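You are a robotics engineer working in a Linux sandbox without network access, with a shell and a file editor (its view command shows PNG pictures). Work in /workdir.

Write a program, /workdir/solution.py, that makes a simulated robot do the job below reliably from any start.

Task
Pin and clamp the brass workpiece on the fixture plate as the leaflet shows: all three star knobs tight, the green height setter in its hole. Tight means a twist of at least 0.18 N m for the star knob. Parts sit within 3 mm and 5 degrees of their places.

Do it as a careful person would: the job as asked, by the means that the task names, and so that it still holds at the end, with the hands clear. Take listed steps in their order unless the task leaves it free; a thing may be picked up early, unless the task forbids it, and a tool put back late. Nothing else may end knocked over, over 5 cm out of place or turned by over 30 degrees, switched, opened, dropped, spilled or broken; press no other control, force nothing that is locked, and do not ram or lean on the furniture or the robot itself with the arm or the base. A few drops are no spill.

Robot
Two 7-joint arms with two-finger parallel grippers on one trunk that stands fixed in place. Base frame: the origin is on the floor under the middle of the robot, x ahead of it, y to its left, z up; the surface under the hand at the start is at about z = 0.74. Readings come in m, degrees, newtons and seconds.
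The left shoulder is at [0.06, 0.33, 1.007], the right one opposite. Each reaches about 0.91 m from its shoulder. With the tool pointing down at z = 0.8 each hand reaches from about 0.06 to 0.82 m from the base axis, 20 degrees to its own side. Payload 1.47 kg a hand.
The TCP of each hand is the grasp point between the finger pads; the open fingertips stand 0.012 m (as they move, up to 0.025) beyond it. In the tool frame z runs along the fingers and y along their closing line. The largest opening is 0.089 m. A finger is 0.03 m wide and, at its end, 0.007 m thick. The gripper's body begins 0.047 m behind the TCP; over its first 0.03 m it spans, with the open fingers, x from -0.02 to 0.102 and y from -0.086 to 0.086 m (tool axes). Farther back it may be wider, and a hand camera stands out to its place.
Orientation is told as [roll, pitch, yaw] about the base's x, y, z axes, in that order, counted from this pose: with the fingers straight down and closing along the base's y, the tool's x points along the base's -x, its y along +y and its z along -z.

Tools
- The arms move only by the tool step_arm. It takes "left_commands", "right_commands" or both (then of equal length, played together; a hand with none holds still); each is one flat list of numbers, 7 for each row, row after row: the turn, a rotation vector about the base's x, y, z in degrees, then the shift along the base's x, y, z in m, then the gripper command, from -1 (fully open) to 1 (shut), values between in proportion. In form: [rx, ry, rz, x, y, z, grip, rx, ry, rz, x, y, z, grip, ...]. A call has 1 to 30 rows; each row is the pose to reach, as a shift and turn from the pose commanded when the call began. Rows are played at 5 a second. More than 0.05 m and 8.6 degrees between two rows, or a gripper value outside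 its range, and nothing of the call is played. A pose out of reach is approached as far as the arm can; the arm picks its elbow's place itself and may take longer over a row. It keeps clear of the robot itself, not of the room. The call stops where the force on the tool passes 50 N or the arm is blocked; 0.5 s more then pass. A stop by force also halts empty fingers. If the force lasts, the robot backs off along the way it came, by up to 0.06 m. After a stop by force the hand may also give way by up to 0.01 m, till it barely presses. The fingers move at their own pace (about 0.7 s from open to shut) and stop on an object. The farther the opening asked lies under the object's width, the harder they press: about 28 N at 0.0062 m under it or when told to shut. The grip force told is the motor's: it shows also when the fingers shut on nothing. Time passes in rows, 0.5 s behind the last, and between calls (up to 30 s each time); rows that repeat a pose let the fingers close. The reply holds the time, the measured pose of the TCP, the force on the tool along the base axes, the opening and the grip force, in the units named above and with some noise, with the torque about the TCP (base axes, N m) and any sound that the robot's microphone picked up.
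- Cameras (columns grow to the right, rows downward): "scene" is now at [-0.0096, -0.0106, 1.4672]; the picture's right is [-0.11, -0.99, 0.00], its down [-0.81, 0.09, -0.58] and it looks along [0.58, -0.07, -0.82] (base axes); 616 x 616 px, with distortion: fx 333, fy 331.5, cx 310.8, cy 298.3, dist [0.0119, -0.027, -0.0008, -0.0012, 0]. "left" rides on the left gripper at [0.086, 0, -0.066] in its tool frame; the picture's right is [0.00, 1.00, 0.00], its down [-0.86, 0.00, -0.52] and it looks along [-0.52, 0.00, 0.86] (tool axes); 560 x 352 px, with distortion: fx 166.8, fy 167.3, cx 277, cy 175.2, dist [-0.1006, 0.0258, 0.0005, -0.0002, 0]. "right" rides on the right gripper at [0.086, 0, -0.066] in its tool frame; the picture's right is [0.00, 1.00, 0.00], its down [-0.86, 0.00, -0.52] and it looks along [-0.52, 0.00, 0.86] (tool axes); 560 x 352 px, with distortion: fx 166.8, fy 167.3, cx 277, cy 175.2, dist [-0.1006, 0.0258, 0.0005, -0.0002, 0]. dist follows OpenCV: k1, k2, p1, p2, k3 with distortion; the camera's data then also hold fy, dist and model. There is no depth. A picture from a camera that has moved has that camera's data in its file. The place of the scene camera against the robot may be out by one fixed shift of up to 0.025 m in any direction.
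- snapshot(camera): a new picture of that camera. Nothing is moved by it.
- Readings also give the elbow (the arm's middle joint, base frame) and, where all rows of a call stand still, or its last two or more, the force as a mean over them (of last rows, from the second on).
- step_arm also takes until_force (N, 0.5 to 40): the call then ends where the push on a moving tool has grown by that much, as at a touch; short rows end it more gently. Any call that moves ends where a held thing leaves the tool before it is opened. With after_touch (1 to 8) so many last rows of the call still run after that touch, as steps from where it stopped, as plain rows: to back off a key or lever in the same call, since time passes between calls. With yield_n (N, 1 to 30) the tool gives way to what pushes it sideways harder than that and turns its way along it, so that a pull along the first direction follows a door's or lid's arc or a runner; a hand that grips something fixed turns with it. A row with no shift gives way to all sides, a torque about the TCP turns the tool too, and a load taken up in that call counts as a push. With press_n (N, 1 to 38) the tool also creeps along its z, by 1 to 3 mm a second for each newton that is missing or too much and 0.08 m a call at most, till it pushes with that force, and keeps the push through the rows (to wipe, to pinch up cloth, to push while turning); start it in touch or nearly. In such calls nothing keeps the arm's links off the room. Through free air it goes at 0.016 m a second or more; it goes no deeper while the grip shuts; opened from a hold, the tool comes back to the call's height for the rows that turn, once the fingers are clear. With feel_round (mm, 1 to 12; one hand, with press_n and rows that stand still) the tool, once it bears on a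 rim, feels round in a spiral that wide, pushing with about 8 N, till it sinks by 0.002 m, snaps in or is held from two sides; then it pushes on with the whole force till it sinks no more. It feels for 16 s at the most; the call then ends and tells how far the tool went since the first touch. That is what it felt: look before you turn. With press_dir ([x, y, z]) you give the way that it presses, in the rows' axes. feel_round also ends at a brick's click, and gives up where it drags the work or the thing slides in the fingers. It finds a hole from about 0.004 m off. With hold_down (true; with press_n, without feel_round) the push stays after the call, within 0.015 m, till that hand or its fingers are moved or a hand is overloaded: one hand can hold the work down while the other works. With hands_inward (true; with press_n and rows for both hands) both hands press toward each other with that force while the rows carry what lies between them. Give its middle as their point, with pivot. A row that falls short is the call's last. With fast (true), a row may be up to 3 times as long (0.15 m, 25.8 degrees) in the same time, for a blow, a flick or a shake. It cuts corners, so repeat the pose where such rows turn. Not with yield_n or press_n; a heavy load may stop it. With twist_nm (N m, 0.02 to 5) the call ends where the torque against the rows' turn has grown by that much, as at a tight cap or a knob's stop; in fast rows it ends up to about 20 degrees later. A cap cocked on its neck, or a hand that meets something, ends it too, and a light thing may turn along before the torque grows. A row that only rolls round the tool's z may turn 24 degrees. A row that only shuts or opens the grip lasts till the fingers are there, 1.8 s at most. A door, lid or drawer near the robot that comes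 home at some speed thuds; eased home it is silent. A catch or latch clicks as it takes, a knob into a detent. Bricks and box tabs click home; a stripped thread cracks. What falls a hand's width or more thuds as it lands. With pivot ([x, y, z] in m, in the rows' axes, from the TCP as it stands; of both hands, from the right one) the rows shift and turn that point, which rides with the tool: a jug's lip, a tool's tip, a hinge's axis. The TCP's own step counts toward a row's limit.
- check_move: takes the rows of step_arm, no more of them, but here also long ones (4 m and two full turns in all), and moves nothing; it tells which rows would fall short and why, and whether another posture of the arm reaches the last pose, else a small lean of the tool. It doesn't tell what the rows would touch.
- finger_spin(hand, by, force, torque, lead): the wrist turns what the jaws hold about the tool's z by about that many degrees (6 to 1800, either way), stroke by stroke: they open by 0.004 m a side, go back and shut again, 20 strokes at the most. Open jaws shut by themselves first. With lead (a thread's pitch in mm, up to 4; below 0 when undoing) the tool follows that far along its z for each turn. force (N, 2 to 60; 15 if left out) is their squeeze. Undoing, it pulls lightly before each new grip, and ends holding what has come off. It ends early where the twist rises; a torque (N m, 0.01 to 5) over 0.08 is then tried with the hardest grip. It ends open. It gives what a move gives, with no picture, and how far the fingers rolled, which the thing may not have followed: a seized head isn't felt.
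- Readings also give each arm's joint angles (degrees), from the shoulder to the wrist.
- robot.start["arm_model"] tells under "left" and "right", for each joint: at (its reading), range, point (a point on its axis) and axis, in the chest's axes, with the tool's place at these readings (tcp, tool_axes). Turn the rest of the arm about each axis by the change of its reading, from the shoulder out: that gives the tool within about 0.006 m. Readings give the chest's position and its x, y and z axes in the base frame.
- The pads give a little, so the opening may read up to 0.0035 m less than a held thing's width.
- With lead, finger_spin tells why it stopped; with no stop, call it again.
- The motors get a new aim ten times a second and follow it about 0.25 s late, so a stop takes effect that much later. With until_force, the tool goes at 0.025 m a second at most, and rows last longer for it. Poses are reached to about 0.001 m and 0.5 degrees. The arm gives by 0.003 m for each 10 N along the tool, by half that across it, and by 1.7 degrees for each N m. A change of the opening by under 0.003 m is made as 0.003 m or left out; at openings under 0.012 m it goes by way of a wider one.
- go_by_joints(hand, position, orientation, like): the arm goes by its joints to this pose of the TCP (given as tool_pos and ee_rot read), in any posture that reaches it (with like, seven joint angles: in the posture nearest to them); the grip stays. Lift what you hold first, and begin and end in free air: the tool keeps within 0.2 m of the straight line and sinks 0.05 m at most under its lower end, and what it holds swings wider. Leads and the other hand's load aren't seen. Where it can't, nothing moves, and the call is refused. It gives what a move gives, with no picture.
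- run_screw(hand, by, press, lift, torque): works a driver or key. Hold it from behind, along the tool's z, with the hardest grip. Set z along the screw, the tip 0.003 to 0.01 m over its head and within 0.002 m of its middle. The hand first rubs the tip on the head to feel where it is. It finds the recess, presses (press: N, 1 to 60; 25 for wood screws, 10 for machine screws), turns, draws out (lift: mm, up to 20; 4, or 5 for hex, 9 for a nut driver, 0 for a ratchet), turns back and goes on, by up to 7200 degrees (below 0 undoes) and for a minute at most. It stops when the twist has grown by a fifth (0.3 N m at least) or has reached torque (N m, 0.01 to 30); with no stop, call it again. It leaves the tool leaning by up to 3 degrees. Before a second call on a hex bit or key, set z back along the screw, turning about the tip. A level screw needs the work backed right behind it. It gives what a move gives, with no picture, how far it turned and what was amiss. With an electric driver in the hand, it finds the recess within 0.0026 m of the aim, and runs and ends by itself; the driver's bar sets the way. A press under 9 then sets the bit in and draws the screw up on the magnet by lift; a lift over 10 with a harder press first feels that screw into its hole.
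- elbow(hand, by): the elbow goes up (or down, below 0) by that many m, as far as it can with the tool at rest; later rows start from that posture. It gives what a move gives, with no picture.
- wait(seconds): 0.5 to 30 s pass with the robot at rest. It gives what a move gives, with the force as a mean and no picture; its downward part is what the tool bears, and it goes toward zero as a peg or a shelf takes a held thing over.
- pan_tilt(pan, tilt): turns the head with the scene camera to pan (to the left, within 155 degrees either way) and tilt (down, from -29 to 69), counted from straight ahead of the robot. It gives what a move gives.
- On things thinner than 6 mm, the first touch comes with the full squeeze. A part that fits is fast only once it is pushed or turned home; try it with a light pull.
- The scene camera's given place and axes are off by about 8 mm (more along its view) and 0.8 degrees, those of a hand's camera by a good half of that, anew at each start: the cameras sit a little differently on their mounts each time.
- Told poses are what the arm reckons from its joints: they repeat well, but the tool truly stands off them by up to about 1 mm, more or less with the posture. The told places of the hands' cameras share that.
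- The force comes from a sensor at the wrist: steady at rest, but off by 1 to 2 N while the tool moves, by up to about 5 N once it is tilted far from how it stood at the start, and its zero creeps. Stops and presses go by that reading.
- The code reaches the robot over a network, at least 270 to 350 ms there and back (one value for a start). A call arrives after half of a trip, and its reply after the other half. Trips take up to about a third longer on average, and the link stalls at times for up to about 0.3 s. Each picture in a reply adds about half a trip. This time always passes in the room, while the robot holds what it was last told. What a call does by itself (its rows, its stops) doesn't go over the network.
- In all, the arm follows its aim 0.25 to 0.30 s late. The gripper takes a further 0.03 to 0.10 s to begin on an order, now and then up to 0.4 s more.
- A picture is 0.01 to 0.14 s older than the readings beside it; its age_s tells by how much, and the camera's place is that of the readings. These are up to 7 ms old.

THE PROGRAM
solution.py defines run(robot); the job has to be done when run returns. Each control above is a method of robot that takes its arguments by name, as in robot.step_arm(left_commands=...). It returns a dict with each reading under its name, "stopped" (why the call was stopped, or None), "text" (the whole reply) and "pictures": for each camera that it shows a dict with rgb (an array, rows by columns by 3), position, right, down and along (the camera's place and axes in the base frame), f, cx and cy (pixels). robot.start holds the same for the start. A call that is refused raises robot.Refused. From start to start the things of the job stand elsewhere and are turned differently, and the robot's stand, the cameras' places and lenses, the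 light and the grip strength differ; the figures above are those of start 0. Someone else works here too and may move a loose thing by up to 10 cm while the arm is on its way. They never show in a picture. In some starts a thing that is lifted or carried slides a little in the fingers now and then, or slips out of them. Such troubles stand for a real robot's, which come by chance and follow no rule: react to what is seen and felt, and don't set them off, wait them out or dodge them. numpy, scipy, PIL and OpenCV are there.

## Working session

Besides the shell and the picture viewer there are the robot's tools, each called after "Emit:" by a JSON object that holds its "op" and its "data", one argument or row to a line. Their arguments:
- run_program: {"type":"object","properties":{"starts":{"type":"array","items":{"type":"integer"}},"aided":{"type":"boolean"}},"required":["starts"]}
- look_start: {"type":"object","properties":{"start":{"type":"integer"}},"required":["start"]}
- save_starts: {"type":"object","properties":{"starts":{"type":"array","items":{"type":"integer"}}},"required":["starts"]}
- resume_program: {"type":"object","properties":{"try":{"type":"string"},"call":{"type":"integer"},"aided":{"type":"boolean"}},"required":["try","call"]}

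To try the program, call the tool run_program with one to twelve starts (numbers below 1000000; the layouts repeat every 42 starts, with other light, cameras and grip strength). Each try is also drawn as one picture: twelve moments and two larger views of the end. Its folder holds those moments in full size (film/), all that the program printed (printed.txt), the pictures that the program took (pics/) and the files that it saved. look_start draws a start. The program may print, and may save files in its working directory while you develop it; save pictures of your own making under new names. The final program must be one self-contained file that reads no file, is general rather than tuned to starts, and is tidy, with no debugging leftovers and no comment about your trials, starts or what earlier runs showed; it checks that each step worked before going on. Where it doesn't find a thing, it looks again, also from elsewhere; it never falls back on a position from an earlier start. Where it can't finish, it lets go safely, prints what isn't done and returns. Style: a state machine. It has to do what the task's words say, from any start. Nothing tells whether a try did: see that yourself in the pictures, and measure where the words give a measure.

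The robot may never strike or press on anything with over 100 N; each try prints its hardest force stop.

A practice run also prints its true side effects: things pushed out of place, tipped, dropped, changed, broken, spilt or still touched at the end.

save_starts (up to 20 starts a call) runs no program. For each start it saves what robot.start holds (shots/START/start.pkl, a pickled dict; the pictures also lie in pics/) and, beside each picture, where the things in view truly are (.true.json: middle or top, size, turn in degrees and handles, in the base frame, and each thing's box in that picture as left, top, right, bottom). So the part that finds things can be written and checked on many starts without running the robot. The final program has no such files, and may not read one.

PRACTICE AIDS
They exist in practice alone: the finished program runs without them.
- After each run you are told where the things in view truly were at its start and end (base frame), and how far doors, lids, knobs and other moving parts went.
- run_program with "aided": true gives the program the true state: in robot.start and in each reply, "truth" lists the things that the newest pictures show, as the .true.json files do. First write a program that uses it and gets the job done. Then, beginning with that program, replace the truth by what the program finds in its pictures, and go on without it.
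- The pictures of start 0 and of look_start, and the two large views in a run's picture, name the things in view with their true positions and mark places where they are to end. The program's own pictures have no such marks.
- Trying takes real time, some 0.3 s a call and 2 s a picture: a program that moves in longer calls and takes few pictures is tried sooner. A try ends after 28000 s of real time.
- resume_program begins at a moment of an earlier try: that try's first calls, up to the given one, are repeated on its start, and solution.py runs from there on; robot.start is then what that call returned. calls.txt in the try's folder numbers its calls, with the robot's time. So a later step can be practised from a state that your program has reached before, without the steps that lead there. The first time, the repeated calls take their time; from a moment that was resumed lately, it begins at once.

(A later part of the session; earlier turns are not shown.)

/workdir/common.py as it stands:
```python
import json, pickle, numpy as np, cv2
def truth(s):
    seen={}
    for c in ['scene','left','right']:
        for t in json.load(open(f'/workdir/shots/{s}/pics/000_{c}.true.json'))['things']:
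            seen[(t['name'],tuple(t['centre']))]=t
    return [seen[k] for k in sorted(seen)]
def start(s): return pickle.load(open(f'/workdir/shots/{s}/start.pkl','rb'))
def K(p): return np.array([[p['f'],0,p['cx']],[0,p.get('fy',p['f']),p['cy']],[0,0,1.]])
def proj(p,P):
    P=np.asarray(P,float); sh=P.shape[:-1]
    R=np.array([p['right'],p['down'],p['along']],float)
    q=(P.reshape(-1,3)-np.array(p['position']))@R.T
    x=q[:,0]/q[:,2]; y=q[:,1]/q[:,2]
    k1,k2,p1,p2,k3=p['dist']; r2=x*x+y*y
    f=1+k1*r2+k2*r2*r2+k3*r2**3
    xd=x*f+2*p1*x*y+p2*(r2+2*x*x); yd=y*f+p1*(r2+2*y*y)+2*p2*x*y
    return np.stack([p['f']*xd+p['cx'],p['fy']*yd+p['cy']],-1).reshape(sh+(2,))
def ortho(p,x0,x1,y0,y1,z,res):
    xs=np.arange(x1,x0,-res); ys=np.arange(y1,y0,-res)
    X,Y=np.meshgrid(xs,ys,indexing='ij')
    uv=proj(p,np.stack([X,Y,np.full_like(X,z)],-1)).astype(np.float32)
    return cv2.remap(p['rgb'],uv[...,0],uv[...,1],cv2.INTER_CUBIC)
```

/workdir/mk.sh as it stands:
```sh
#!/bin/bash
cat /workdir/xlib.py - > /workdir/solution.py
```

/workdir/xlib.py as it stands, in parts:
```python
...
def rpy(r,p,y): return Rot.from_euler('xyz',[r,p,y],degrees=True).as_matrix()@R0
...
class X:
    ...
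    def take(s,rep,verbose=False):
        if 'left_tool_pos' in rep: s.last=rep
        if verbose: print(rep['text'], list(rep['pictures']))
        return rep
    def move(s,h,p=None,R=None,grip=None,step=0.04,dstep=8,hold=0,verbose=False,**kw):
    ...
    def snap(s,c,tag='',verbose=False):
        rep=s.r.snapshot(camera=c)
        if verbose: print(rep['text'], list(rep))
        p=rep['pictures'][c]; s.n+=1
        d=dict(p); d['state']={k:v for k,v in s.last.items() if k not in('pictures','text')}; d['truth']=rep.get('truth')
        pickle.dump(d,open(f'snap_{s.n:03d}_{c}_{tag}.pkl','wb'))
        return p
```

```bash
cd /workdir/runs/005_start0; ls . pics film; head -70 printed.txt; head -10 calls.txt
```

```text
.:
calls.txt
film
film.png
pics
printed.txt
snap_001_scene_.pkl
snap_002_right_leaf.pkl
snap_003_right_leaf.pkl
snap_004_right_leaf.pkl
snap_005_right_leaf.pkl
snap_006_right_leaf.pkl
snap_007_right_leaf.pkl
snap_008_right_plate.pkl
snap_009_right_plate.pkl
snap_010_right_knob.pkl
snap_011_right_brass.pkl
snap_012_left_clamp.pkl
snap_013_left_post.pkl
snap_014_left_setter.pkl
snap_015_left_lpost.pkl
solution.py

film:
00_0s.png
01_6s.png
02_6s.png
03_12s.png
04_18s.png
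05_25s.png
06_31s.png
07_37s.png
08_43s.png
09_50s.png
10_55s.png
11_59s.png

pics:
000_left.json
000_left.png
000_right.json
000_right.png
000_scene.json
000_scene.png
004_scene.json
004_scene.png
006_right.json
006_right.png
009_right.json
009_right.png
012_right.json
012_right.png
015_right.json
015_right.png
018_right.json
018_right.png
021_right.json
021_right.png
024_right.json
024_right.png
027_right.json
027_right.png
030_right.json
030_right.png
033_right.json
033_right.png
038_left.json
038_left.png
043_left.json
043_left.png
045_left.json
045_left.png
049_left.json
049_left.png
clock: 2.5
left_tool_pos: [0.3508, 0.3998, 1.05]
left_ee_rot: [0.0, -0.1, 0.0]
left_force: [-0.1, 0.2, -0.2]
left_moment: [-0.03, -0.01, 0.01]
left_width: 0.0888
left_finger_force: 0.0
left_joint angles: [64.0, -64.0, -43.9, 131.0, -39.6, 101.6, -148.2]
left_elbow: [-0.015, 0.5681, 1.1689]
right_tool_pos: [0.4526, -0.0979, 1.0391]
right_ee_rot: [0.0, 0.0, 0.0]
right_force: [0.1, 0.1, 0.0]
right_moment: [0.0, 0.01, -0.01]
right_width: 0.0888
right_finger_force: 0.1
right_joint angles: [30.5, -4.5, 0.1, 110.1, 0.0, 74.5, -149.4]
right_elbow: [0.085, -0.3149, 1.303]
left joints allow a turn about the tool's z of: [70.0, -360.0]
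chest position: [0.0001, 0.0001, 1.007]
chest axes: [[1.0, 0.0, 0.0], [0.0, 1.0, 0.0], [0.0, 0.0, 1.0]]
head pan, tilt: [-6.6, 54.6] []
t=2.5 left -> [0.35 0.4  1.05] [0. 0. 0.] err mm [ 0.8 -0.2  0. ] deg [ 0.  -0.1  0. ] F [-0.1, 0.2, -0.2] M [-0.03, -0.01, 0.01] w 0.0888 0.0 stop None
3.0166430473327637
t=5.8 right -> [ 0.35 -0.4   1.05] [0. 0. 0.] err mm [-0.1  0.6  0. ] deg [-0.1  0.   0. ] F [-0.1, 0.3, 0.1] M [-0.03, -0.02, 0.0] w 0.0888 0.0 stop None
taken ['stopped', 'text', 'taken', 'truth', 'pictures']
8.894505262374878
t=9.4 right -> [ 0.64 -0.11  0.93] [  0. -30.   0.] err mm [0.2 0.5 1.1] deg [ 0.2  0.2 -0. ] F [-0.1, 0.0, 0.4] M [0.01, 0.02, -0.01] w 0.0888 0.0 stop None
t=11.5 right -> [ 0.66 -0.11  0.84] [  0. -30.   0.] err mm [ 0.4 -0.6 -0.9] deg [ 0.  -0.1  0.1] F [-0.2, -0.2, 0.2] M [0.02, 0.02, 0.01] w 0.0888 0.1 stop None
t=13.6 right -> [ 0.64 -0.11  0.93] [  0. -30.   0.] err mm [-0.7 -0.3  0. ] deg [ 0.1 -0.1  0.1] F [-0.1, 0.3, 0.2] M [-0.02, 0.03, -0.03] w 0.0888 0.0 stop None
t=15.2 right -> [ 0.64 -0.01  0.93] [  0. -30.   0.] err mm [ 0.3  0.7 -0.3] deg [-0.1  0.  -0.1] F [-0.2, 0.2, 0.2] M [-0.03, 0.02, -0.03] w 0.0888 0.1 stop None
t=18.0 right -> [ 0.66 -0.01  0.84] [  0. -30.   0.] err mm [ 0.1 -0.5 -0.8] deg [-0.2 -0.  -0.1] F [0.0, 0.1, 0.2] M [0.0, 0.05, -0.01] w 0.0888 0.1 stop None
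t=19.9 right -> [ 0.64 -0.01  0.93] [  0. -30.   0.] err mm [-0.2 -0.7 -0.7] deg [-0.2  0.1 -0.1] F [-0.4, -0.1, -0.5] M [0.01, -0.04, -0.01] w 0.0888 0.0 stop None
t=22.2 right -> [0.64 0.09 0.93] [  0. -30.   0.] err mm [ 0.4 -0.6  1.4] deg [0. 0. 0.] F [0.2, 0.0, 0.2] M [0.01, 0.06, -0.01] w 0.0888 0.0 stop None
t=25.0 right -> [0.66 0.09 0.84] [  0. -30.   0.] err mm [-0.9  1.4  0.4] deg [0. 0. 0.] F [0.3, -0.1, 0.1] M [0.02, 0.07, -0.01] w 0.0888 0.0 stop None
t=27.1 right -> [0.64 0.09 0.93] [  0. -30.   0.] err mm [ 0.3 -0.7 -0.2] deg [ 0.2 -0.1  0.1] F [0.3, 0.1, 0.1] M [-0.02, 0.09, -0.03] w 0.0888 0.0 stop None
t=28.9 right -> [ 0.53 -0.01  0.88] [0. 0. 0.] err mm [-0.1  0.2  0.7] deg [ 0.  -0.3  0.1] F [0.4, 0.1, 0.3] M [-0.02, 0.07, 0.0] w 0.0888 0.1 stop None
t=30.9 right -> [ 0.53 -0.01  0.8 ] [0. 0. 0.] err mm [-0.3 -0.3 -1.1] deg [0.  0.3 0. ] F [0.2, 0.2, 0.2] M [-0.03, 0.05, 0.0] w 0.0888 0.1 stop None
t=33.9 right -> [ 0.39  -0.052  0.82 ] [0. 0. 0.] err mm [1.4 0.3 0.4] deg [ 0.1 -0.  -0.1] F [0.1, 0.1, 0.3] M [-0.01, 0.03, 0.0] w 0.0888 0.1 stop None
t=34.9 right -> [ 0.39  -0.052  0.79 ] [0. 0. 0.] err mm [-0.1  0.5  0.1] deg [ 0.1  0.1 -0.1] F [0.0, 0.1, 0.2] M [-0.01, 0.0, 0.0] w 0.0888 0.1 stop None
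t=37.2 right -> [0.39  0.086 0.79 ] [0. 0. 0.] err mm [-0.5  0.2 -0.3] deg [-0.1  0.1  0.2] F [0.0, -0.2, 0.1] M [0.03, 0.02, 0.0] w 0.0888 0.1 stop None
t=39.3 right -> [0.39  0.086 0.9  ] [0. 0. 0.] err mm [ 0.  -1.   0.1] deg [-0.1 -0.1 -0.3] F [-0.2, 0.4, 0.2] M [-0.05, -0.01, -0.02] w 0.0888 0.0 stop None
t=42.8 right -> [ 0.35 -0.4   1.  ] [0. 0. 0.] err mm [-0.6  0.1  0.4] deg [ 0.2 -0.3  0.1] F [0.2, 0.0, 0.6] M [0.0, 0.03, 0.0] w 0.0888 0.1 stop None
t=45.5 left -> [0.4  0.24 0.79] [0. 0. 0.] err mm [ 0.   0.  -0.1] deg [ 0.1  0.1 -0. ] F [0.8, 0.4, 0.1] M [-0.06, 0.1, 0.0] w 0.0888 0.0 stop None
t=47.4 left -> [0.4  0.24 0.83] [0. 0. 0.] err mm [-0.7  0.1  0.4] deg [ 0.  -0.1  0. ] F [0.2, 0.4, -0.6] M [-0.06, 0.03, 0.0] w 0.0888 0.1 stop None
t=49.9 left -> [0.47  0.137 0.83 ] [0. 0. 0.] err mm [ 0.1  0.5 -0.5] deg [ 0.  -0.1  0. ] F [0.1, 0.6, 0.0] M [-0.1, 0.01, 0.0] w 0.0888 0.1 stop None
t=51.0 left -> [0.47  0.137 0.805] [0. 0. 0.] err mm [-0.7 -0.1  0.2] deg [0.  0.4 0. ] F [0.1, 0.0, -0.1] M [-0.01, 0.01, 0.0] w 0.0888 0.1 stop None
t=53.1 left -> [0.594 0.143 0.805] [0. 0. 0.] err mm [-0.1 -0.1 -0.7] deg [0.  0.1 0. ] F [0.5, 0.1, -0.4] M [-0.02, 0.07, 0.0] w 0.0888 0.1 stop None
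t=55.3 left -> [0.652 0.257 0.805] [0. 0. 0.] err mm [0.5 0.  1.2] deg [-0.2 -0.1 -0. ] F [0.2, -0.1, -0.3] M [0.01, 0.04, -0.01] w 0.0888 0.0 stop None
t=56.4 left -> [0.652 0.257 0.785] [0. 0. 0.] err mm [0.4 0.2 0. ] deg [ 0.  -0.1  0. ] F [0.2, 0.4, -0.2] M [-0.06, 0.04, 0.01] w 0.0888 0.0 stop None
t=58.5 left -> [0.652 0.257 0.88 ] [0. 0. 0.] err mm [-1.2  0.6 -0.2] deg [ 0.  -0.1  0.1] F [0.1, 0.2, -0.1] M [-0.03, 0.02, -0.01] w 0.0888 0.2 stop None
91.55528283119202
1 2.5 s step_arm
2 5.8 s step_arm
3 6.2 s snapshot
4 9.4 s step_arm
5 9.7 s snapshot
6 11.5 s step_arm
7 11.8 s snapshot
8 13.6 s step_arm
9 15.2 s step_arm
10 15.5 s snapshot
```

View /workdir/runs/005_start0/film.png

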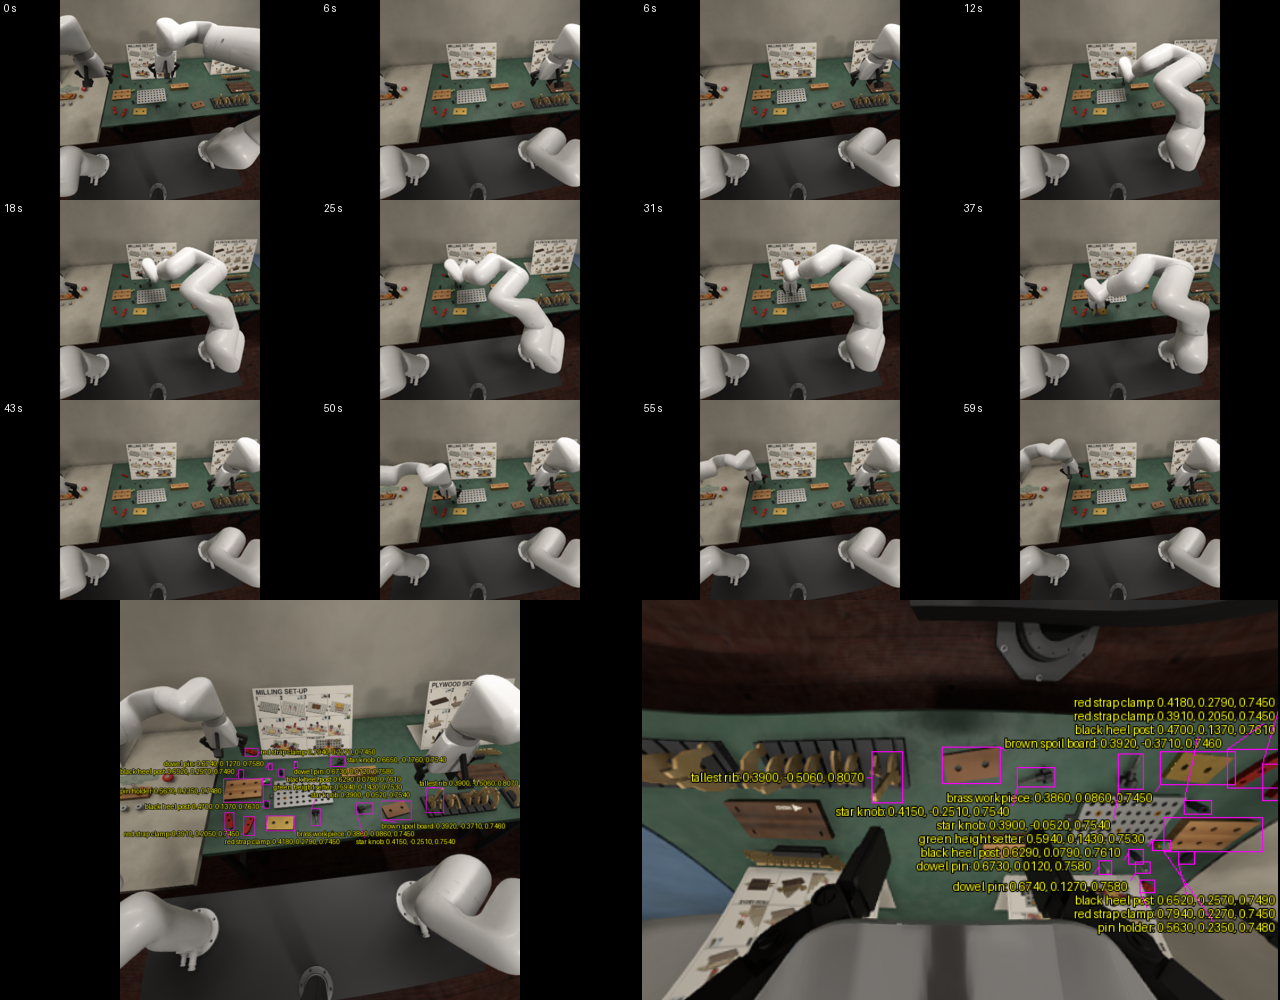

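```bash
cd /workdir; python3 - <<'E'
from common import *
import glob
fs=sorted(glob.glob('runs/005_start0/snap_*leaf.pkl'))
ims=[]
for f in fs:
    p=pickle.load(open(f,'rb'))
    im=cv2.undistort(p['rgb'],K(p),p['dist'])[::-1,::-1]
    ims.append(cv2.resize(im[70:],None,fx=1.7,fy=1.7,interpolation=cv2.INTER_CUBIC))
cv2.imwrite('v/a.png',np.vstack([np.hstack(ims[i*2:i*2+2]) for i in range(3)])[...,::-1])
E
```

```text
(no output)
```

View /workdir/v/a.png

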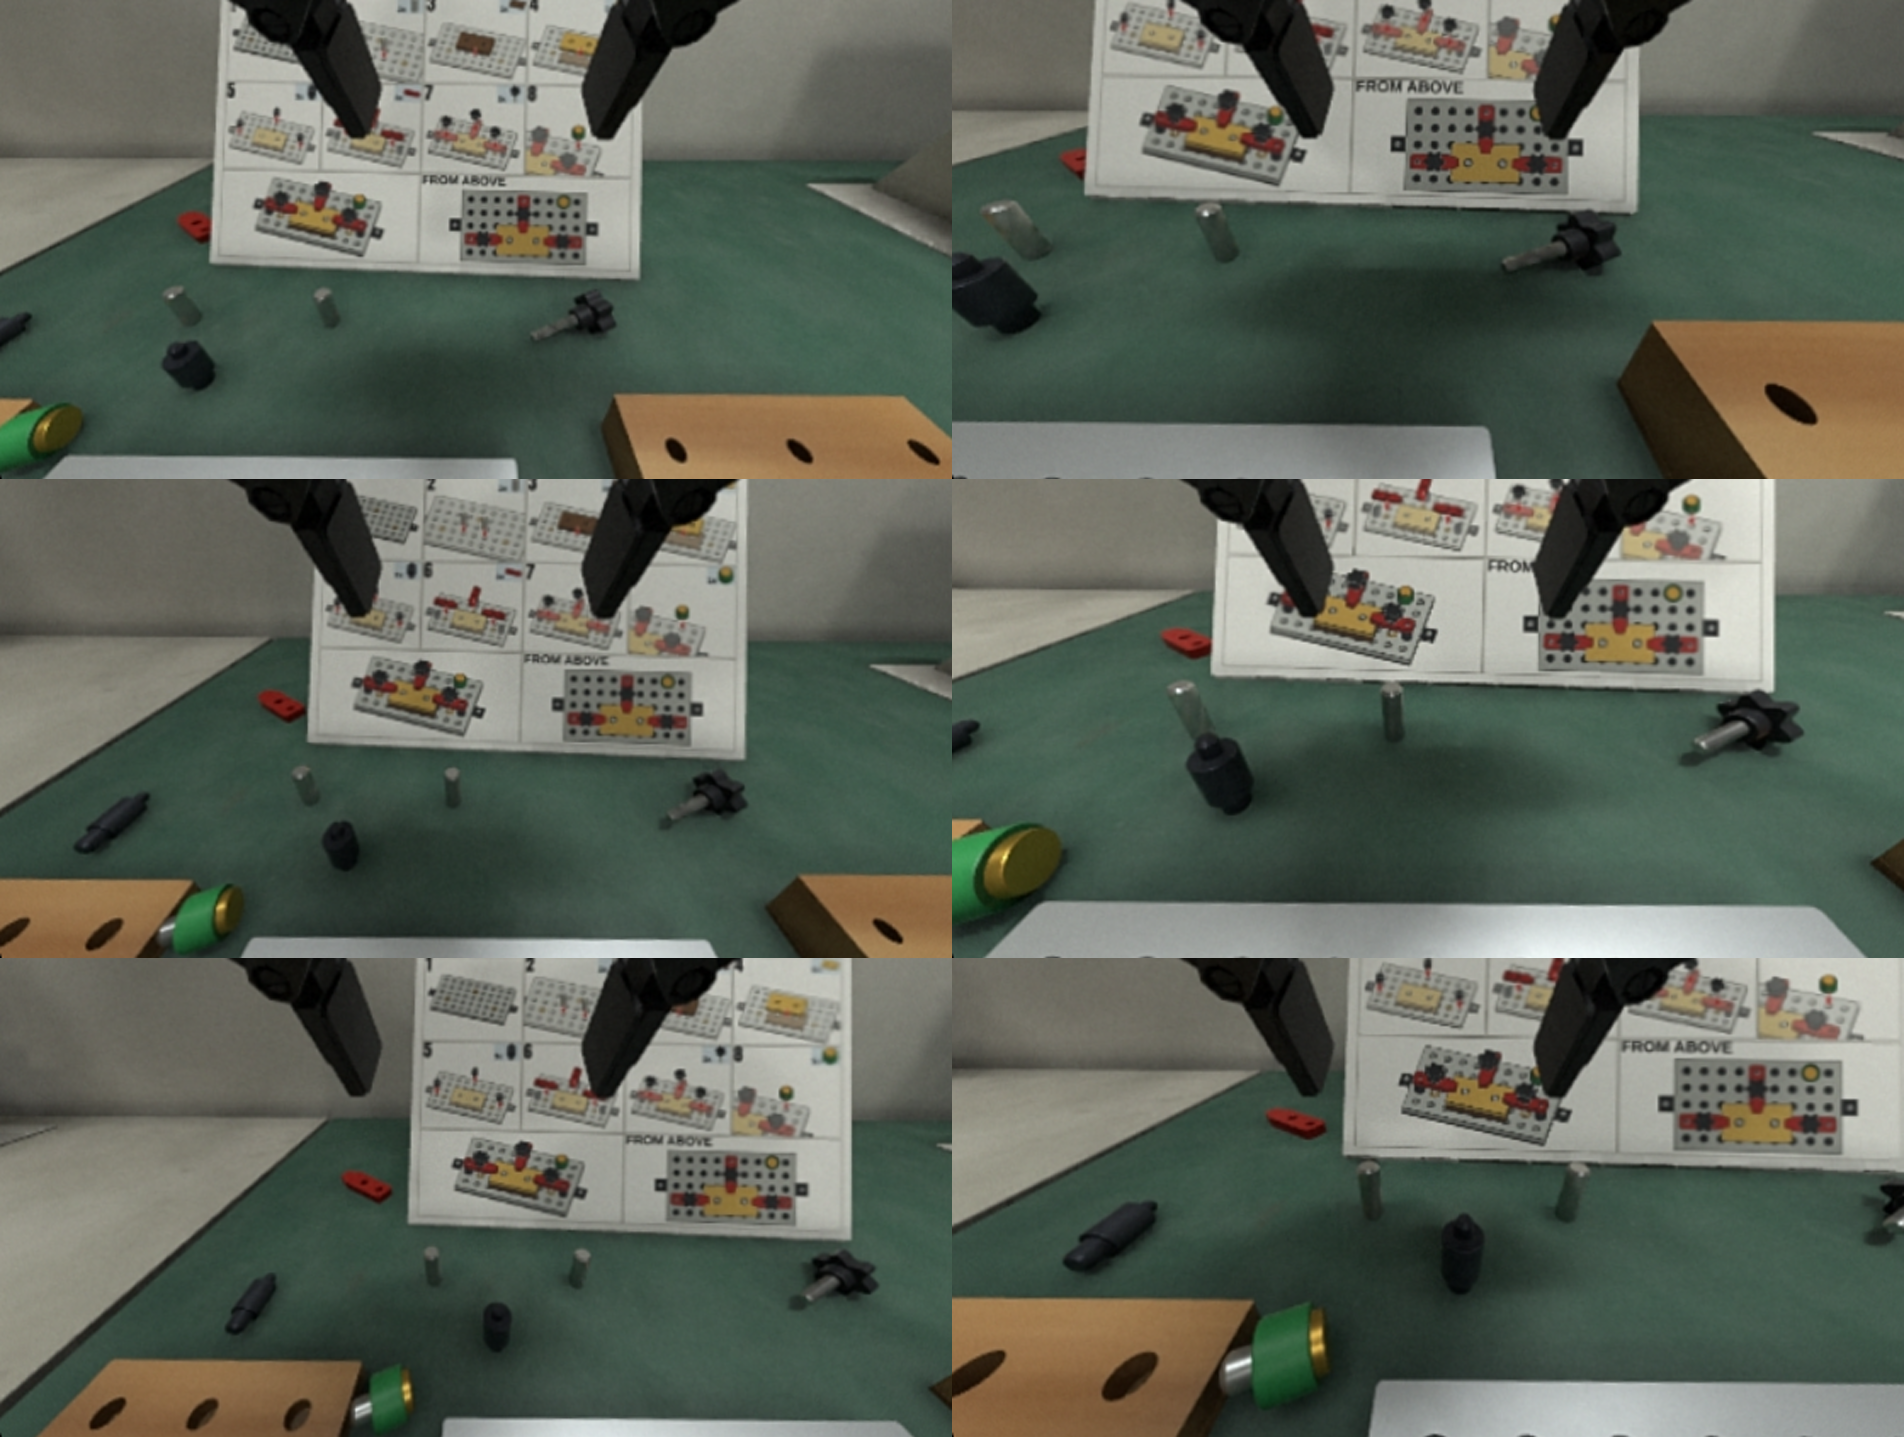

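```bash
cd /workdir; python3 - <<'E'
from common import *
import glob
fs=sorted(glob.glob('runs/005_start0/snap_*.pkl'))
P=[pickle.load(open(f,'rb')) for f in fs]
im=cv2.undistort(P[4]['rgb'],K(P[4]),P[4]['dist'])[::-1,::-1][70:200,150:490]
im2=P[0]['rgb'][125:250,195:375]
a=cv2.resize(im,None,fx=4.5,fy=4.5,interpolation=cv2.INTER_CUBIC)
cv2.imwrite('v/a.png',a[...,::-1])
ims=[cv2.resize(p['rgb'][::-1,::-1][60:320,100:460],None,fx=1.8,fy=1.8,interpolation=cv2.INTER_CUBIC) for p in P[7:]]
ims.append(ims[0]*0)
cv2.imwrite('v/b.png',np.vstack([np.hstack(ims[i*3:i*3+3]) for i in range(3)])[...,::-1])
print(P[8]['truth'][:2], P[8].keys())
E
```

```text
[{'name': 'dowel pin', 'centre': [0.674, 0.127, 0.758], 'size': [0.012, 0.012, 0.036], 'yaw': 140.0, 'tilt': 0, 'foot_top_z': [0.74, 0.776]}, {'name': 'dowel pin', 'centre': [0.673, 0.012, 0.758], 'size': [0.012, 0.012, 0.036], 'yaw': -13.0, 'tilt': 0, 'foot_top_z': [0.74, 0.776]}] dict_keys(['position', 'right', 'down', 'along', 'f', 'cx', 'cy', 'fy', 'dist', 'model', 'age_s', 'rgb', 'state', 'truth'])
```

View /workdir/v/a.png

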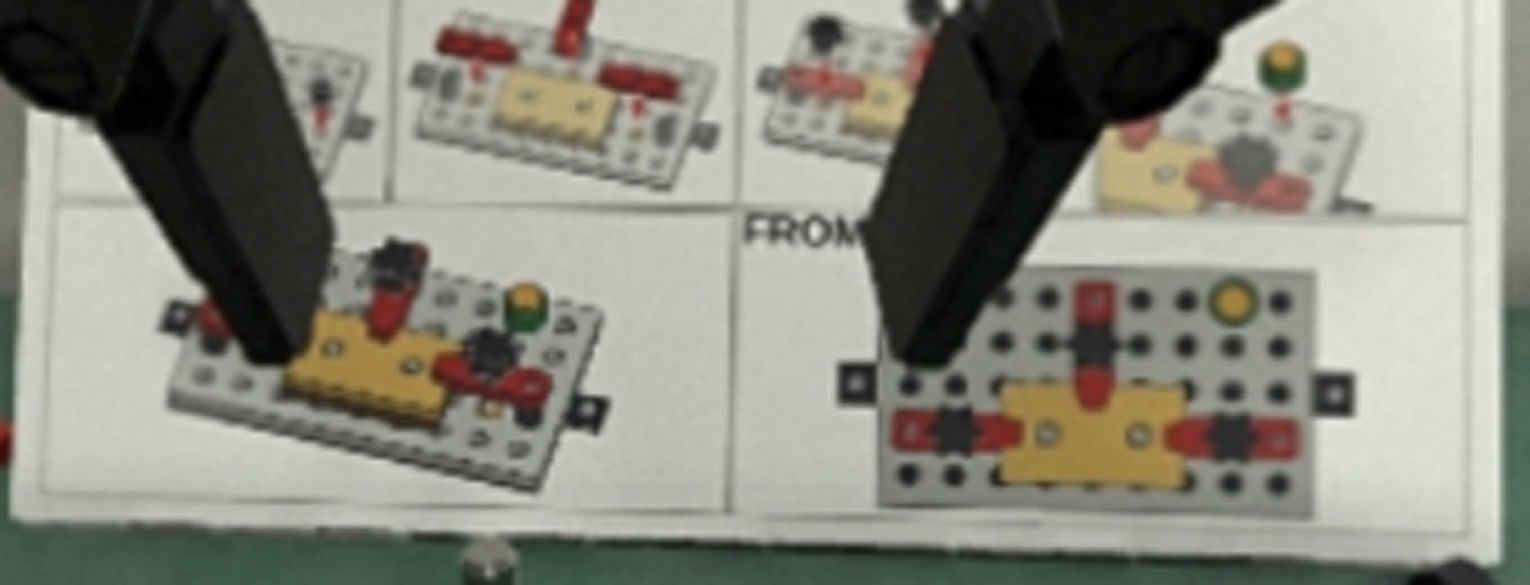

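View /workdir/v/b.png

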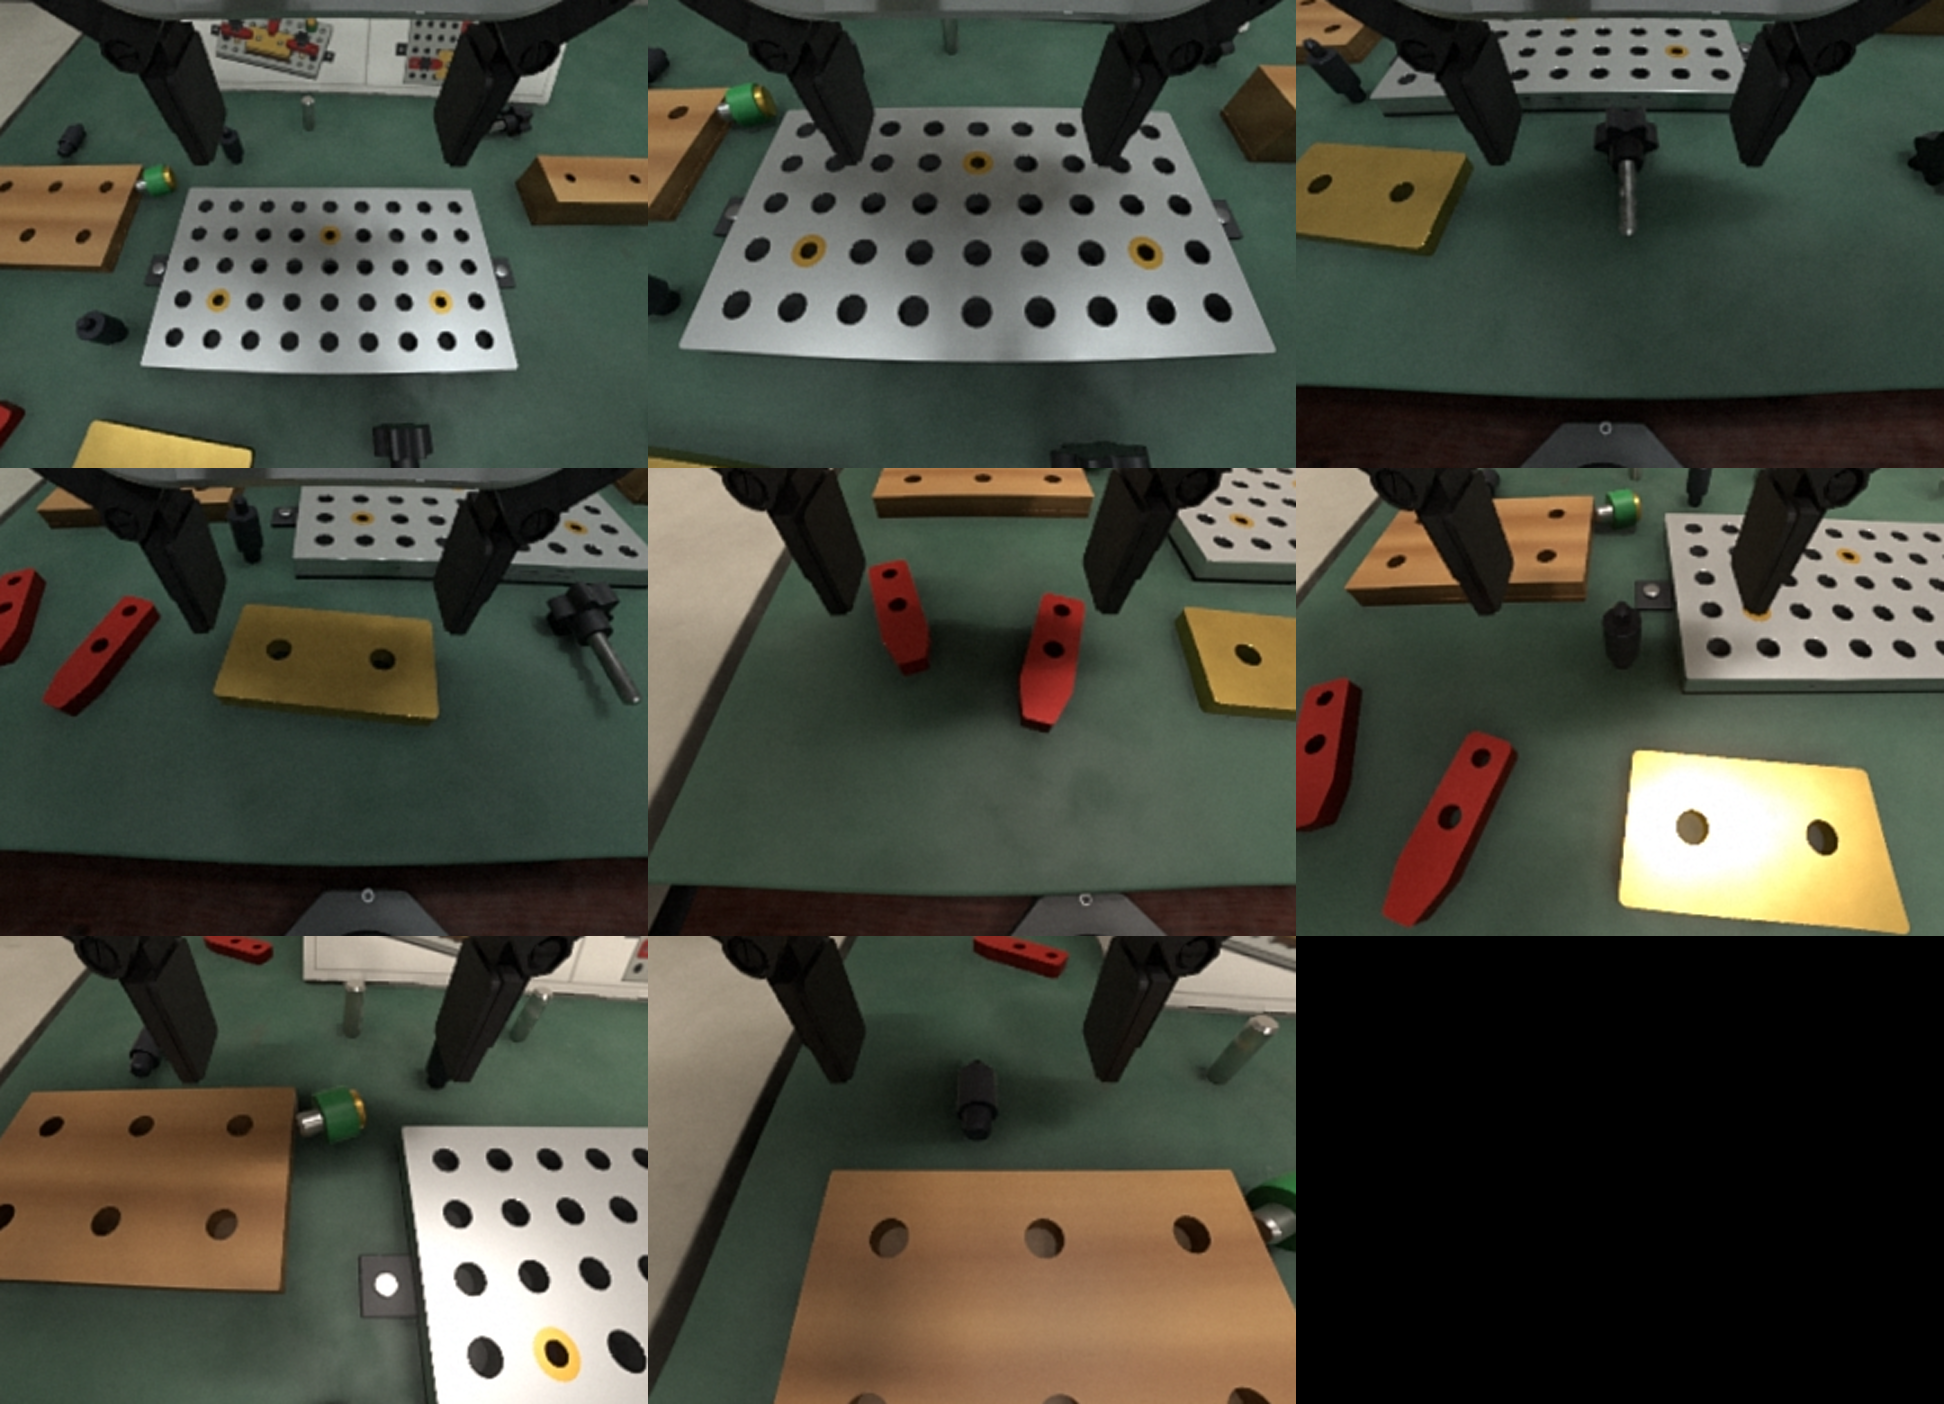

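```bash
cd /workdir; python3 -c "import torch" ; python3 -c "import numba"; which gcc g++; pip list 2>/dev/null | head -40; cat > t1.py <<'E'
from common import *
import glob
from scipy.optimize import least_squares
from scipy.spatial.transform import Rotation as Rot
fs=sorted(glob.glob('runs/005_start0/snap_*.pkl'))
P=[pickle.load(open(f,'rb')) for f in fs]
for p in P[7:9]:
    res=0.0005
    o=ortho(p,0.45,0.62,-0.14,0.12,0.757,res)
    g=o.min(2).astype(np.float32); g=o.mean(2).astype(np.float32)
    bg=cv2.morphologyEx(g,cv2.MORPH_CLOSE,np.ones((35,35)))
    m=(g<0.55*bg).astype(np.uint8)
    n,lab,st,cen=cv2.connectedComponentsWithStats(m)
    pts=[]
    for i in range(1,n):
        if 100<st[i,4]<700 and abs(st[i,2]-st[i,3])<4:
            pts.append([0.62-cen[i,1]*res,0.12-cen[i,0]*res,0.757,2*np.sqrt(st[i,4]/np.pi)*res])
    pts=np.array(pts); c=np.array([0.533,-0.01])
    ij=np.round((pts[:,:2]-c)/0.025)
    uv=proj(p,pts[:,:3])
    obj=np.c_[ij*0.025,np.zeros(len(ij))]
    ok,rv,tv=cv2.solvePnP(obj,uv,K(p),p['dist'])
    Rc=cv2.Rodrigues(rv)[0]; C=-Rc.T@tv.ravel()
    e=cv2.projectPoints(obj,rv,tv,K(p),p['dist'])[0][:,0]-uv
    Rt=np.array([p['right'],p['down'],p['along']])
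    print(len(pts),'plate at',p['position']-C,'rot',Rot.from_matrix(Rc.T@Rt).as_rotvec(degrees=True),'rms',e.std(),np.sort(pts[:,3]).round(4))
    q=dict(p); q['position']=C; q['right'],q['down'],q['along']=Rc
    o=ortho(q,-0.08,0.08,-0.14,0.14,0,0.0002)
    cv2.imwrite('v/a.png',o[...,::-1])
E
python3 t1.py
```

```text
47 plate at [ 0.53609131 -0.01096531  0.74217672] rot [-0.00709405  2.08031027  0.38566644] rms 0.6096112621804367 [0.0063 0.0067 0.0076 0.0079 0.008  0.0104 0.0104 0.0104 0.0105 0.0105
 0.0105 0.0106 0.0106 0.0106 0.0106 0.0107 0.0107 0.0107 0.0107 0.0107
 0.0107 0.0107 0.0107 0.0107 0.0107 0.0107 0.0107 0.0108 0.0108 0.0108
 0.0108 0.0109 0.0109 0.0109 0.0109 0.0109 0.0109 0.0109 0.011  0.011
 0.011  0.011  0.011  0.011  0.0111 0.0111 0.0111]
42 plate at [ 0.54205143 -0.00928313  0.74408567] rot [0.47878608 0.84011496 0.66327968] rms 0.8884596306943997 [0.0059 0.0075 0.0077 0.0078 0.0097 0.01   0.0101 0.0101 0.0102 0.0103
 0.0103 0.0103 0.0104 0.0105 0.0105 0.0105 0.0105 0.0105 0.0106 0.0106
 0.0106 0.0106 0.0106 0.0106 0.0106 0.0106 0.0106 0.0106 0.0106 0.0107
 0.0107 0.0107 0.0107 0.0107 0.0107 0.0107 0.0107 0.0108 0.0108 0.0108
 0.0108 0.0109]Traceback (most recent call last):
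  File "<string>", line 1, in <module>
    import torch
ModuleNotFoundError: No module named 'torch'
Traceback (most recent call last):
  File "<string>", line 1, in <module>
    import numba
ModuleNotFoundError: No module named 'numba'
which: no gcc in (/usr/local/sbin:/usr/local/bin:/usr/sbin:/usr/bin:/sbin:/bin)
which: no g++ in (/usr/local/sbin:/usr/local/bin:/usr/sbin:/usr/bin:/sbin:/bin)
```

View /workdir/v/a.png

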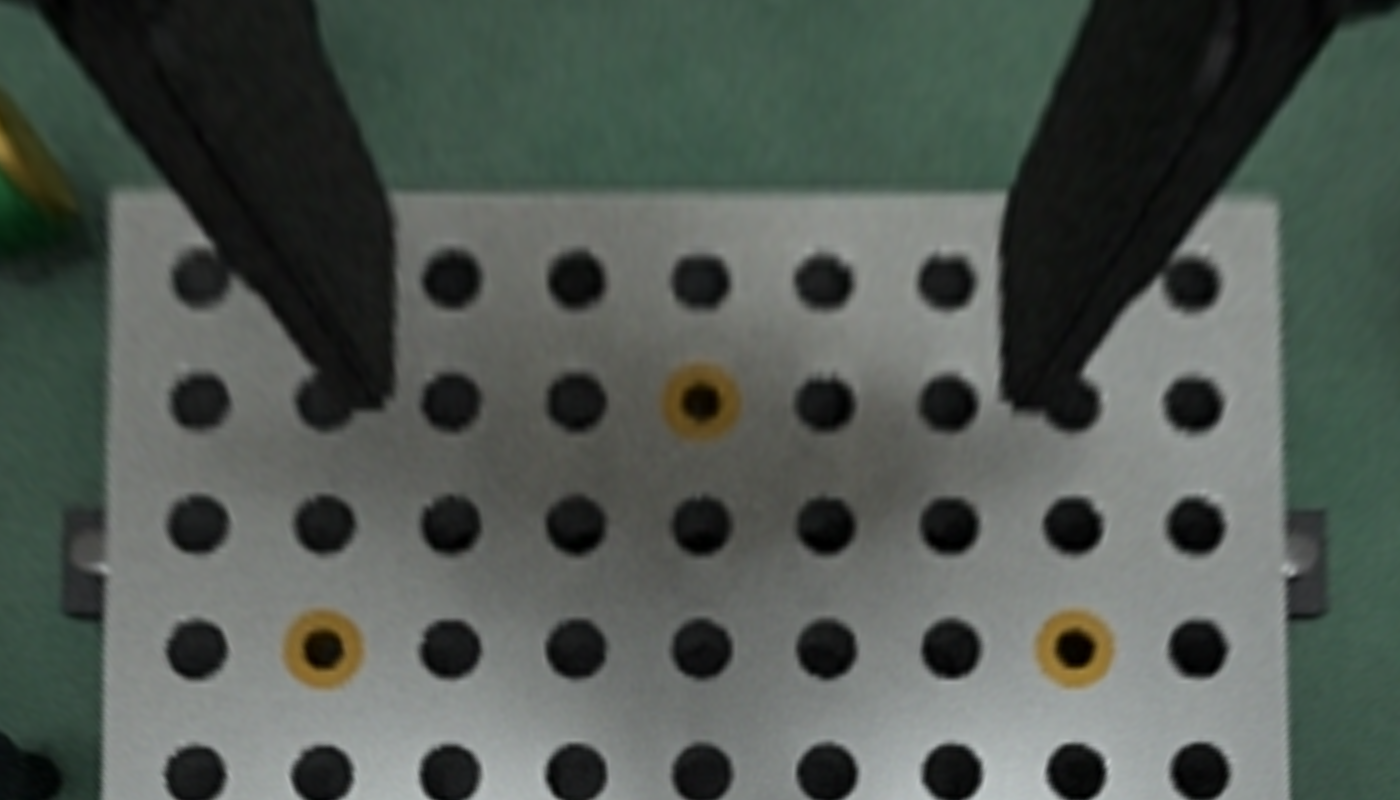

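```bash
cd /workdir; cat > t1.py <<'E'
from common import *
import glob
from scipy.optimize import least_squares
from scipy.spatial.transform import Rotation as Rot
fs=sorted(glob.glob('runs/005_start0/snap_*.pkl'))
P=[pickle.load(open(f,'rb')) for f in fs]
def samp(g,uv): return cv2.remap(g,uv[...,0].astype(np.float32).reshape(-1,uv.shape[-2]),uv[...,1].astype(np.float32).reshape(-1,uv.shape[-2]),cv2.INTER_LINEAR).reshape(uv.shape[:-1])
for p in P[7:9]:
    res=0.001
    o=ortho(p,0.45,0.65,-0.16,0.14,0.757,res).mean(2).astype(np.float32)
    T=np.ones((125,225),np.float32)
    for i in range(5):
        for j in range(9): cv2.circle(T,(12+25*j,12+25*i),6,0,-1)
    r=cv2.matchTemplate(o,T,cv2.TM_CCOEFF_NORMED); _,mx,_,l=cv2.minMaxLoc(r)
    c=np.array([0.65-(l[1]+62)*res,0.14-(l[0]+112)*res,0.757]); print(mx,c)
    q=dict(p); q['position']=p['position']-c
    H=np.array([[(i-2)*.025,(4-j)*.025,0] for i in range(5) for j in range(9)])
    g=p['rgb'].astype(np.float32).mean(2)
    for it in range(4):
        a=np.arange(24)*np.pi/12; D=np.c_[np.cos(a),np.sin(a),0*a]; rr=np.arange(0.002,0.0105,0.00025)
        pr=samp(g,proj(q,H[:,None,None]+D[None,:,None]*rr[None,None,:,None]))
        lo=pr[...,:4].mean(-1); hi=pr[...,-4:].mean(-1)
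        rad=rr[0]-0.000125+0.00025*(1-np.clip((pr-lo[...,None])/(hi-lo+1e-6)[...,None],0,1)).sum(-1)
        A=np.c_[D[:,:2],np.ones(24)]; sol=rad@np.linalg.pinv(A).T; rs=(rad-sol@A.T).std(1)
        ok=(rs<(0.001 if it<2 else 0.0003))&((hi>lo*1.5).all(1))
        uv=proj(q,H+np.c_[sol[:,:2],0*rs])[ok]
        _,rv,tv=cv2.solvePnP(H[ok],uv,K(p),p['dist'])
        Rc=cv2.Rodrigues(rv)[0]; C=-Rc.T@tv.ravel()
        e=cv2.projectPoints(H[ok],rv,tv,K(p),p['dist'])[0][:,0]-uv
        q['position']=C; q['right'],q['down'],q['along']=Rc
    Rt=np.array([p['right'],p['down'],p['along']])
    print(ok.sum(),'plate at',p['position']-C,'rot',Rot.from_matrix(Rc.T@Rt).as_rotvec(degrees=True),'rms',e.std(),np.sort(sol[ok,2]*2000).round(1))
    cv2.imwrite('v/a.png',ortho(q,-0.08,0.08,-0.14,0.14,0,0.00025)[...,::-1])
E
python3 t1.py
```

```text
0.3536800742149353 [ 0.514 -0.035  0.757]
40 plate at [ 0.51942568 -0.03614293  0.74478826] rot [-0.06893809 -0.25270435  0.43199503] rms 0.05540596505830956 [ 9.4 10.1 10.1 11.  11.1 11.1 11.2 11.2 11.3 11.3 11.3 11.3 11.3 11.4
 11.4 11.4 11.4 11.4 11.4 11.4 11.4 11.5 11.5 11.5 11.5 11.5 11.5 11.5
 11.5 11.6 11.6 11.6 11.6 11.7 11.7 11.7 11.7 11.7 11.7 11.8]
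0.12404096126556396 [ 0.536 -0.001  0.757]Traceback (most recent call last):
  File "/workdir/t1.py", line 27, in <module>
    _,rv,tv=cv2.solvePnP(H[ok],uv,K(p),p['dist'])
            ~~~~~~~~~~~~^^^^^^^^^^^^^^^^^^^^^^^^^
cv2.error: OpenCV(4.12.0) /io/opencv/modules/calib3d/src/solvepnp.cpp:835: error: (-215:Assertion failed) ( (npoints >= 4) || (npoints == 3 && flags == SOLVEPNP_ITERATIVE && useExtrinsicGuess) || (npoints >= 3 && flags == SOLVEPNP_SQPNP) ) && npoints == std::max(ipoints.checkVector(2, CV_32F), ipoints.checkVector(2, CV_64F)) in function 'solvePnPGeneric'
```

```bash
cd /workdir; sed -i 's/o=ortho(p,0.45,0.65,-0.16,0.14,0.757,res)/o=ortho(p,0.45,0.65,-0.16,0.14,0.745,res)/; s/(l\[0\]+112)\*res,0.757/(l[0]+112)*res,0.745/' t1.py; python3 t1.py
```

```text
0.7503950595855713 [ 0.518 -0.011  0.745]
45 plate at [ 0.51956799 -0.01129376  0.74491595] rot [-0.10733811 -0.3001193   0.41640926] rms 0.05797921638625507 [ 9.4 10.1 10.1 11.  11.1 11.2 11.2 11.2 11.3 11.3 11.3 11.3 11.3 11.4
 11.4 11.4 11.4 11.4 11.4 11.4 11.4 11.5 11.5 11.5 11.5 11.5 11.5 11.5
 11.5 11.6 11.6 11.6 11.6 11.6 11.6 11.6 11.7 11.7 11.7 11.7 11.7 11.7
 11.7 11.7 11.8]
0.6640816926956177 [ 0.519 -0.011  0.745]
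39 plate at [ 0.51939874 -0.01113243  0.74515076] rot [-0.14606041 -0.21771268  0.38882608] rms 0.07605994788147925 [ 9.9 10.3 10.6 11.5 11.5 11.5 11.6 11.6 11.6 11.6 11.6 11.6 11.6 11.7
 11.7 11.7 11.7 11.7 11.8 11.8 11.8 11.9 11.9 11.9 11.9 11.9 11.9 11.9
 11.9 11.9 12.  12.  12.  12.  12.  12.  12.  12.  12.2]
```

```bash
cd /workdir; cat >> xlib.py <<'E'
def proj(p,P):
    P=np.asarray(P,float); sh=P.shape[:-1]
    R=np.array([p['right'],p['down'],p['along']],float)
    q=(P.reshape(-1,3)-np.array(p['position']))@R.T
    x=q[:,0]/q[:,2]; y=q[:,1]/q[:,2]
    k1,k2,p1,p2,k3=p['dist']; r2=x*x+y*y
    f=1+k1*r2+k2*r2*r2+k3*r2**3
    xd=x*f+2*p1*x*y+p2*(r2+2*x*x); yd=y*f+p1*(r2+2*y*y)+2*p2*x*y
    return np.stack([p['f']*xd+p['cx'],p['fy']*yd+p['cy']],-1).reshape(sh+(2,))
def ortho(p,x0,x1,y0,y1,z,res):
    xs=np.arange(x1,x0,-res); ys=np.arange(y1,y0,-res)
    X_,Y=np.meshgrid(xs,ys,indexing='ij')
    uv=proj(p,np.stack([X_,Y,np.full_like(X_,z)],-1)).astype(np.float32)
    return cv2.remap(p['rgb'],uv[...,0],uv[...,1],cv2.INTER_CUBIC)
def rough_plate(p):
    o=ortho(p,0.3,0.9,-0.4,0.4,0.755,0.002).min(2).astype(np.float32)
    T=np.zeros((150,260),np.float32); T[10:140,10:250]=1
    for i in range(5):
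        for j in range(9): cv2.circle(T,(30+25*j,25+25*i),6,0,-1)
    T=cv2.resize(T,None,fx=.5,fy=.5,interpolation=cv2.INTER_AREA)
    _,mx,_,l=cv2.minMaxLoc(cv2.matchTemplate(o,T,cv2.TM_CCOEFF_NORMED))
    return np.array([0.9-(l[1]+37.5)*.002,0.4-(l[0]+65)*.002,0.755])
E
./mk.sh <<'E'
def run(robot):
    x=X(robot); t=time.time()
    x.move('left',[0.30,0.45,1.05],rpy(0,0,0))
    x.move('right',[0.30,-0.48,1.05],rpy(0,0,0))
    c=rough_plate(x.snap('scene')); print(c)
    for h,s in (('left',1),('right',-1)):
        for d in ([-0.13,0.27*s],[0.06,0.27*s],[0.2,0.27*s],[-0.13,0.05*s]):
            x.move(h,[c[0]+d[0],c[1]+d[1],0.92],rpy(0,0,0),hold=1); x.snap(h,'survey')
        for yaw in (0,60,120,180):
            x.move(h,c+[0,0,0.11],rpy(0,0,s*yaw),dstep=8 if yaw==0 else 23,hold=2); x.snap(h,'cal')
        x.move(h,c+[0,0,0.11],rpy(0,0,s*90),dstep=23)
        x.move(h,c+[0,0,0.11],rpy(0,0,0),dstep=23)
        for r,p in ((0,-25),(0,25),(-s*30,0)):
            x.move(h,c+[0,0,0.11],rpy(r,p,0),hold=2); x.snap(h,'cal')
        x.move(h,c+[0,0,0.07],rpy(0,0,0),hold=2); x.snap(h,'cal')
        for g in (-0.3,0.4,1):
            x.move(h,grip=g); x.snap(h,'grip')
        x.move(h,c+[-0.0125,0.0125,0.04])
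        x.move(h,c+[-0.0125,0.0125,0.005],step=0.004,until_force=4,verbose=True)
        print(x.take(robot.wait(seconds=0.5))['text'])
        x.snap(h,'touch')
        x.move(h,c+[0,0,0.12],grip=-1)
        x.move(h,[0.30,0.46*s,1.0])
    print(time.time()-t)
E
```

```text
(no output)
```

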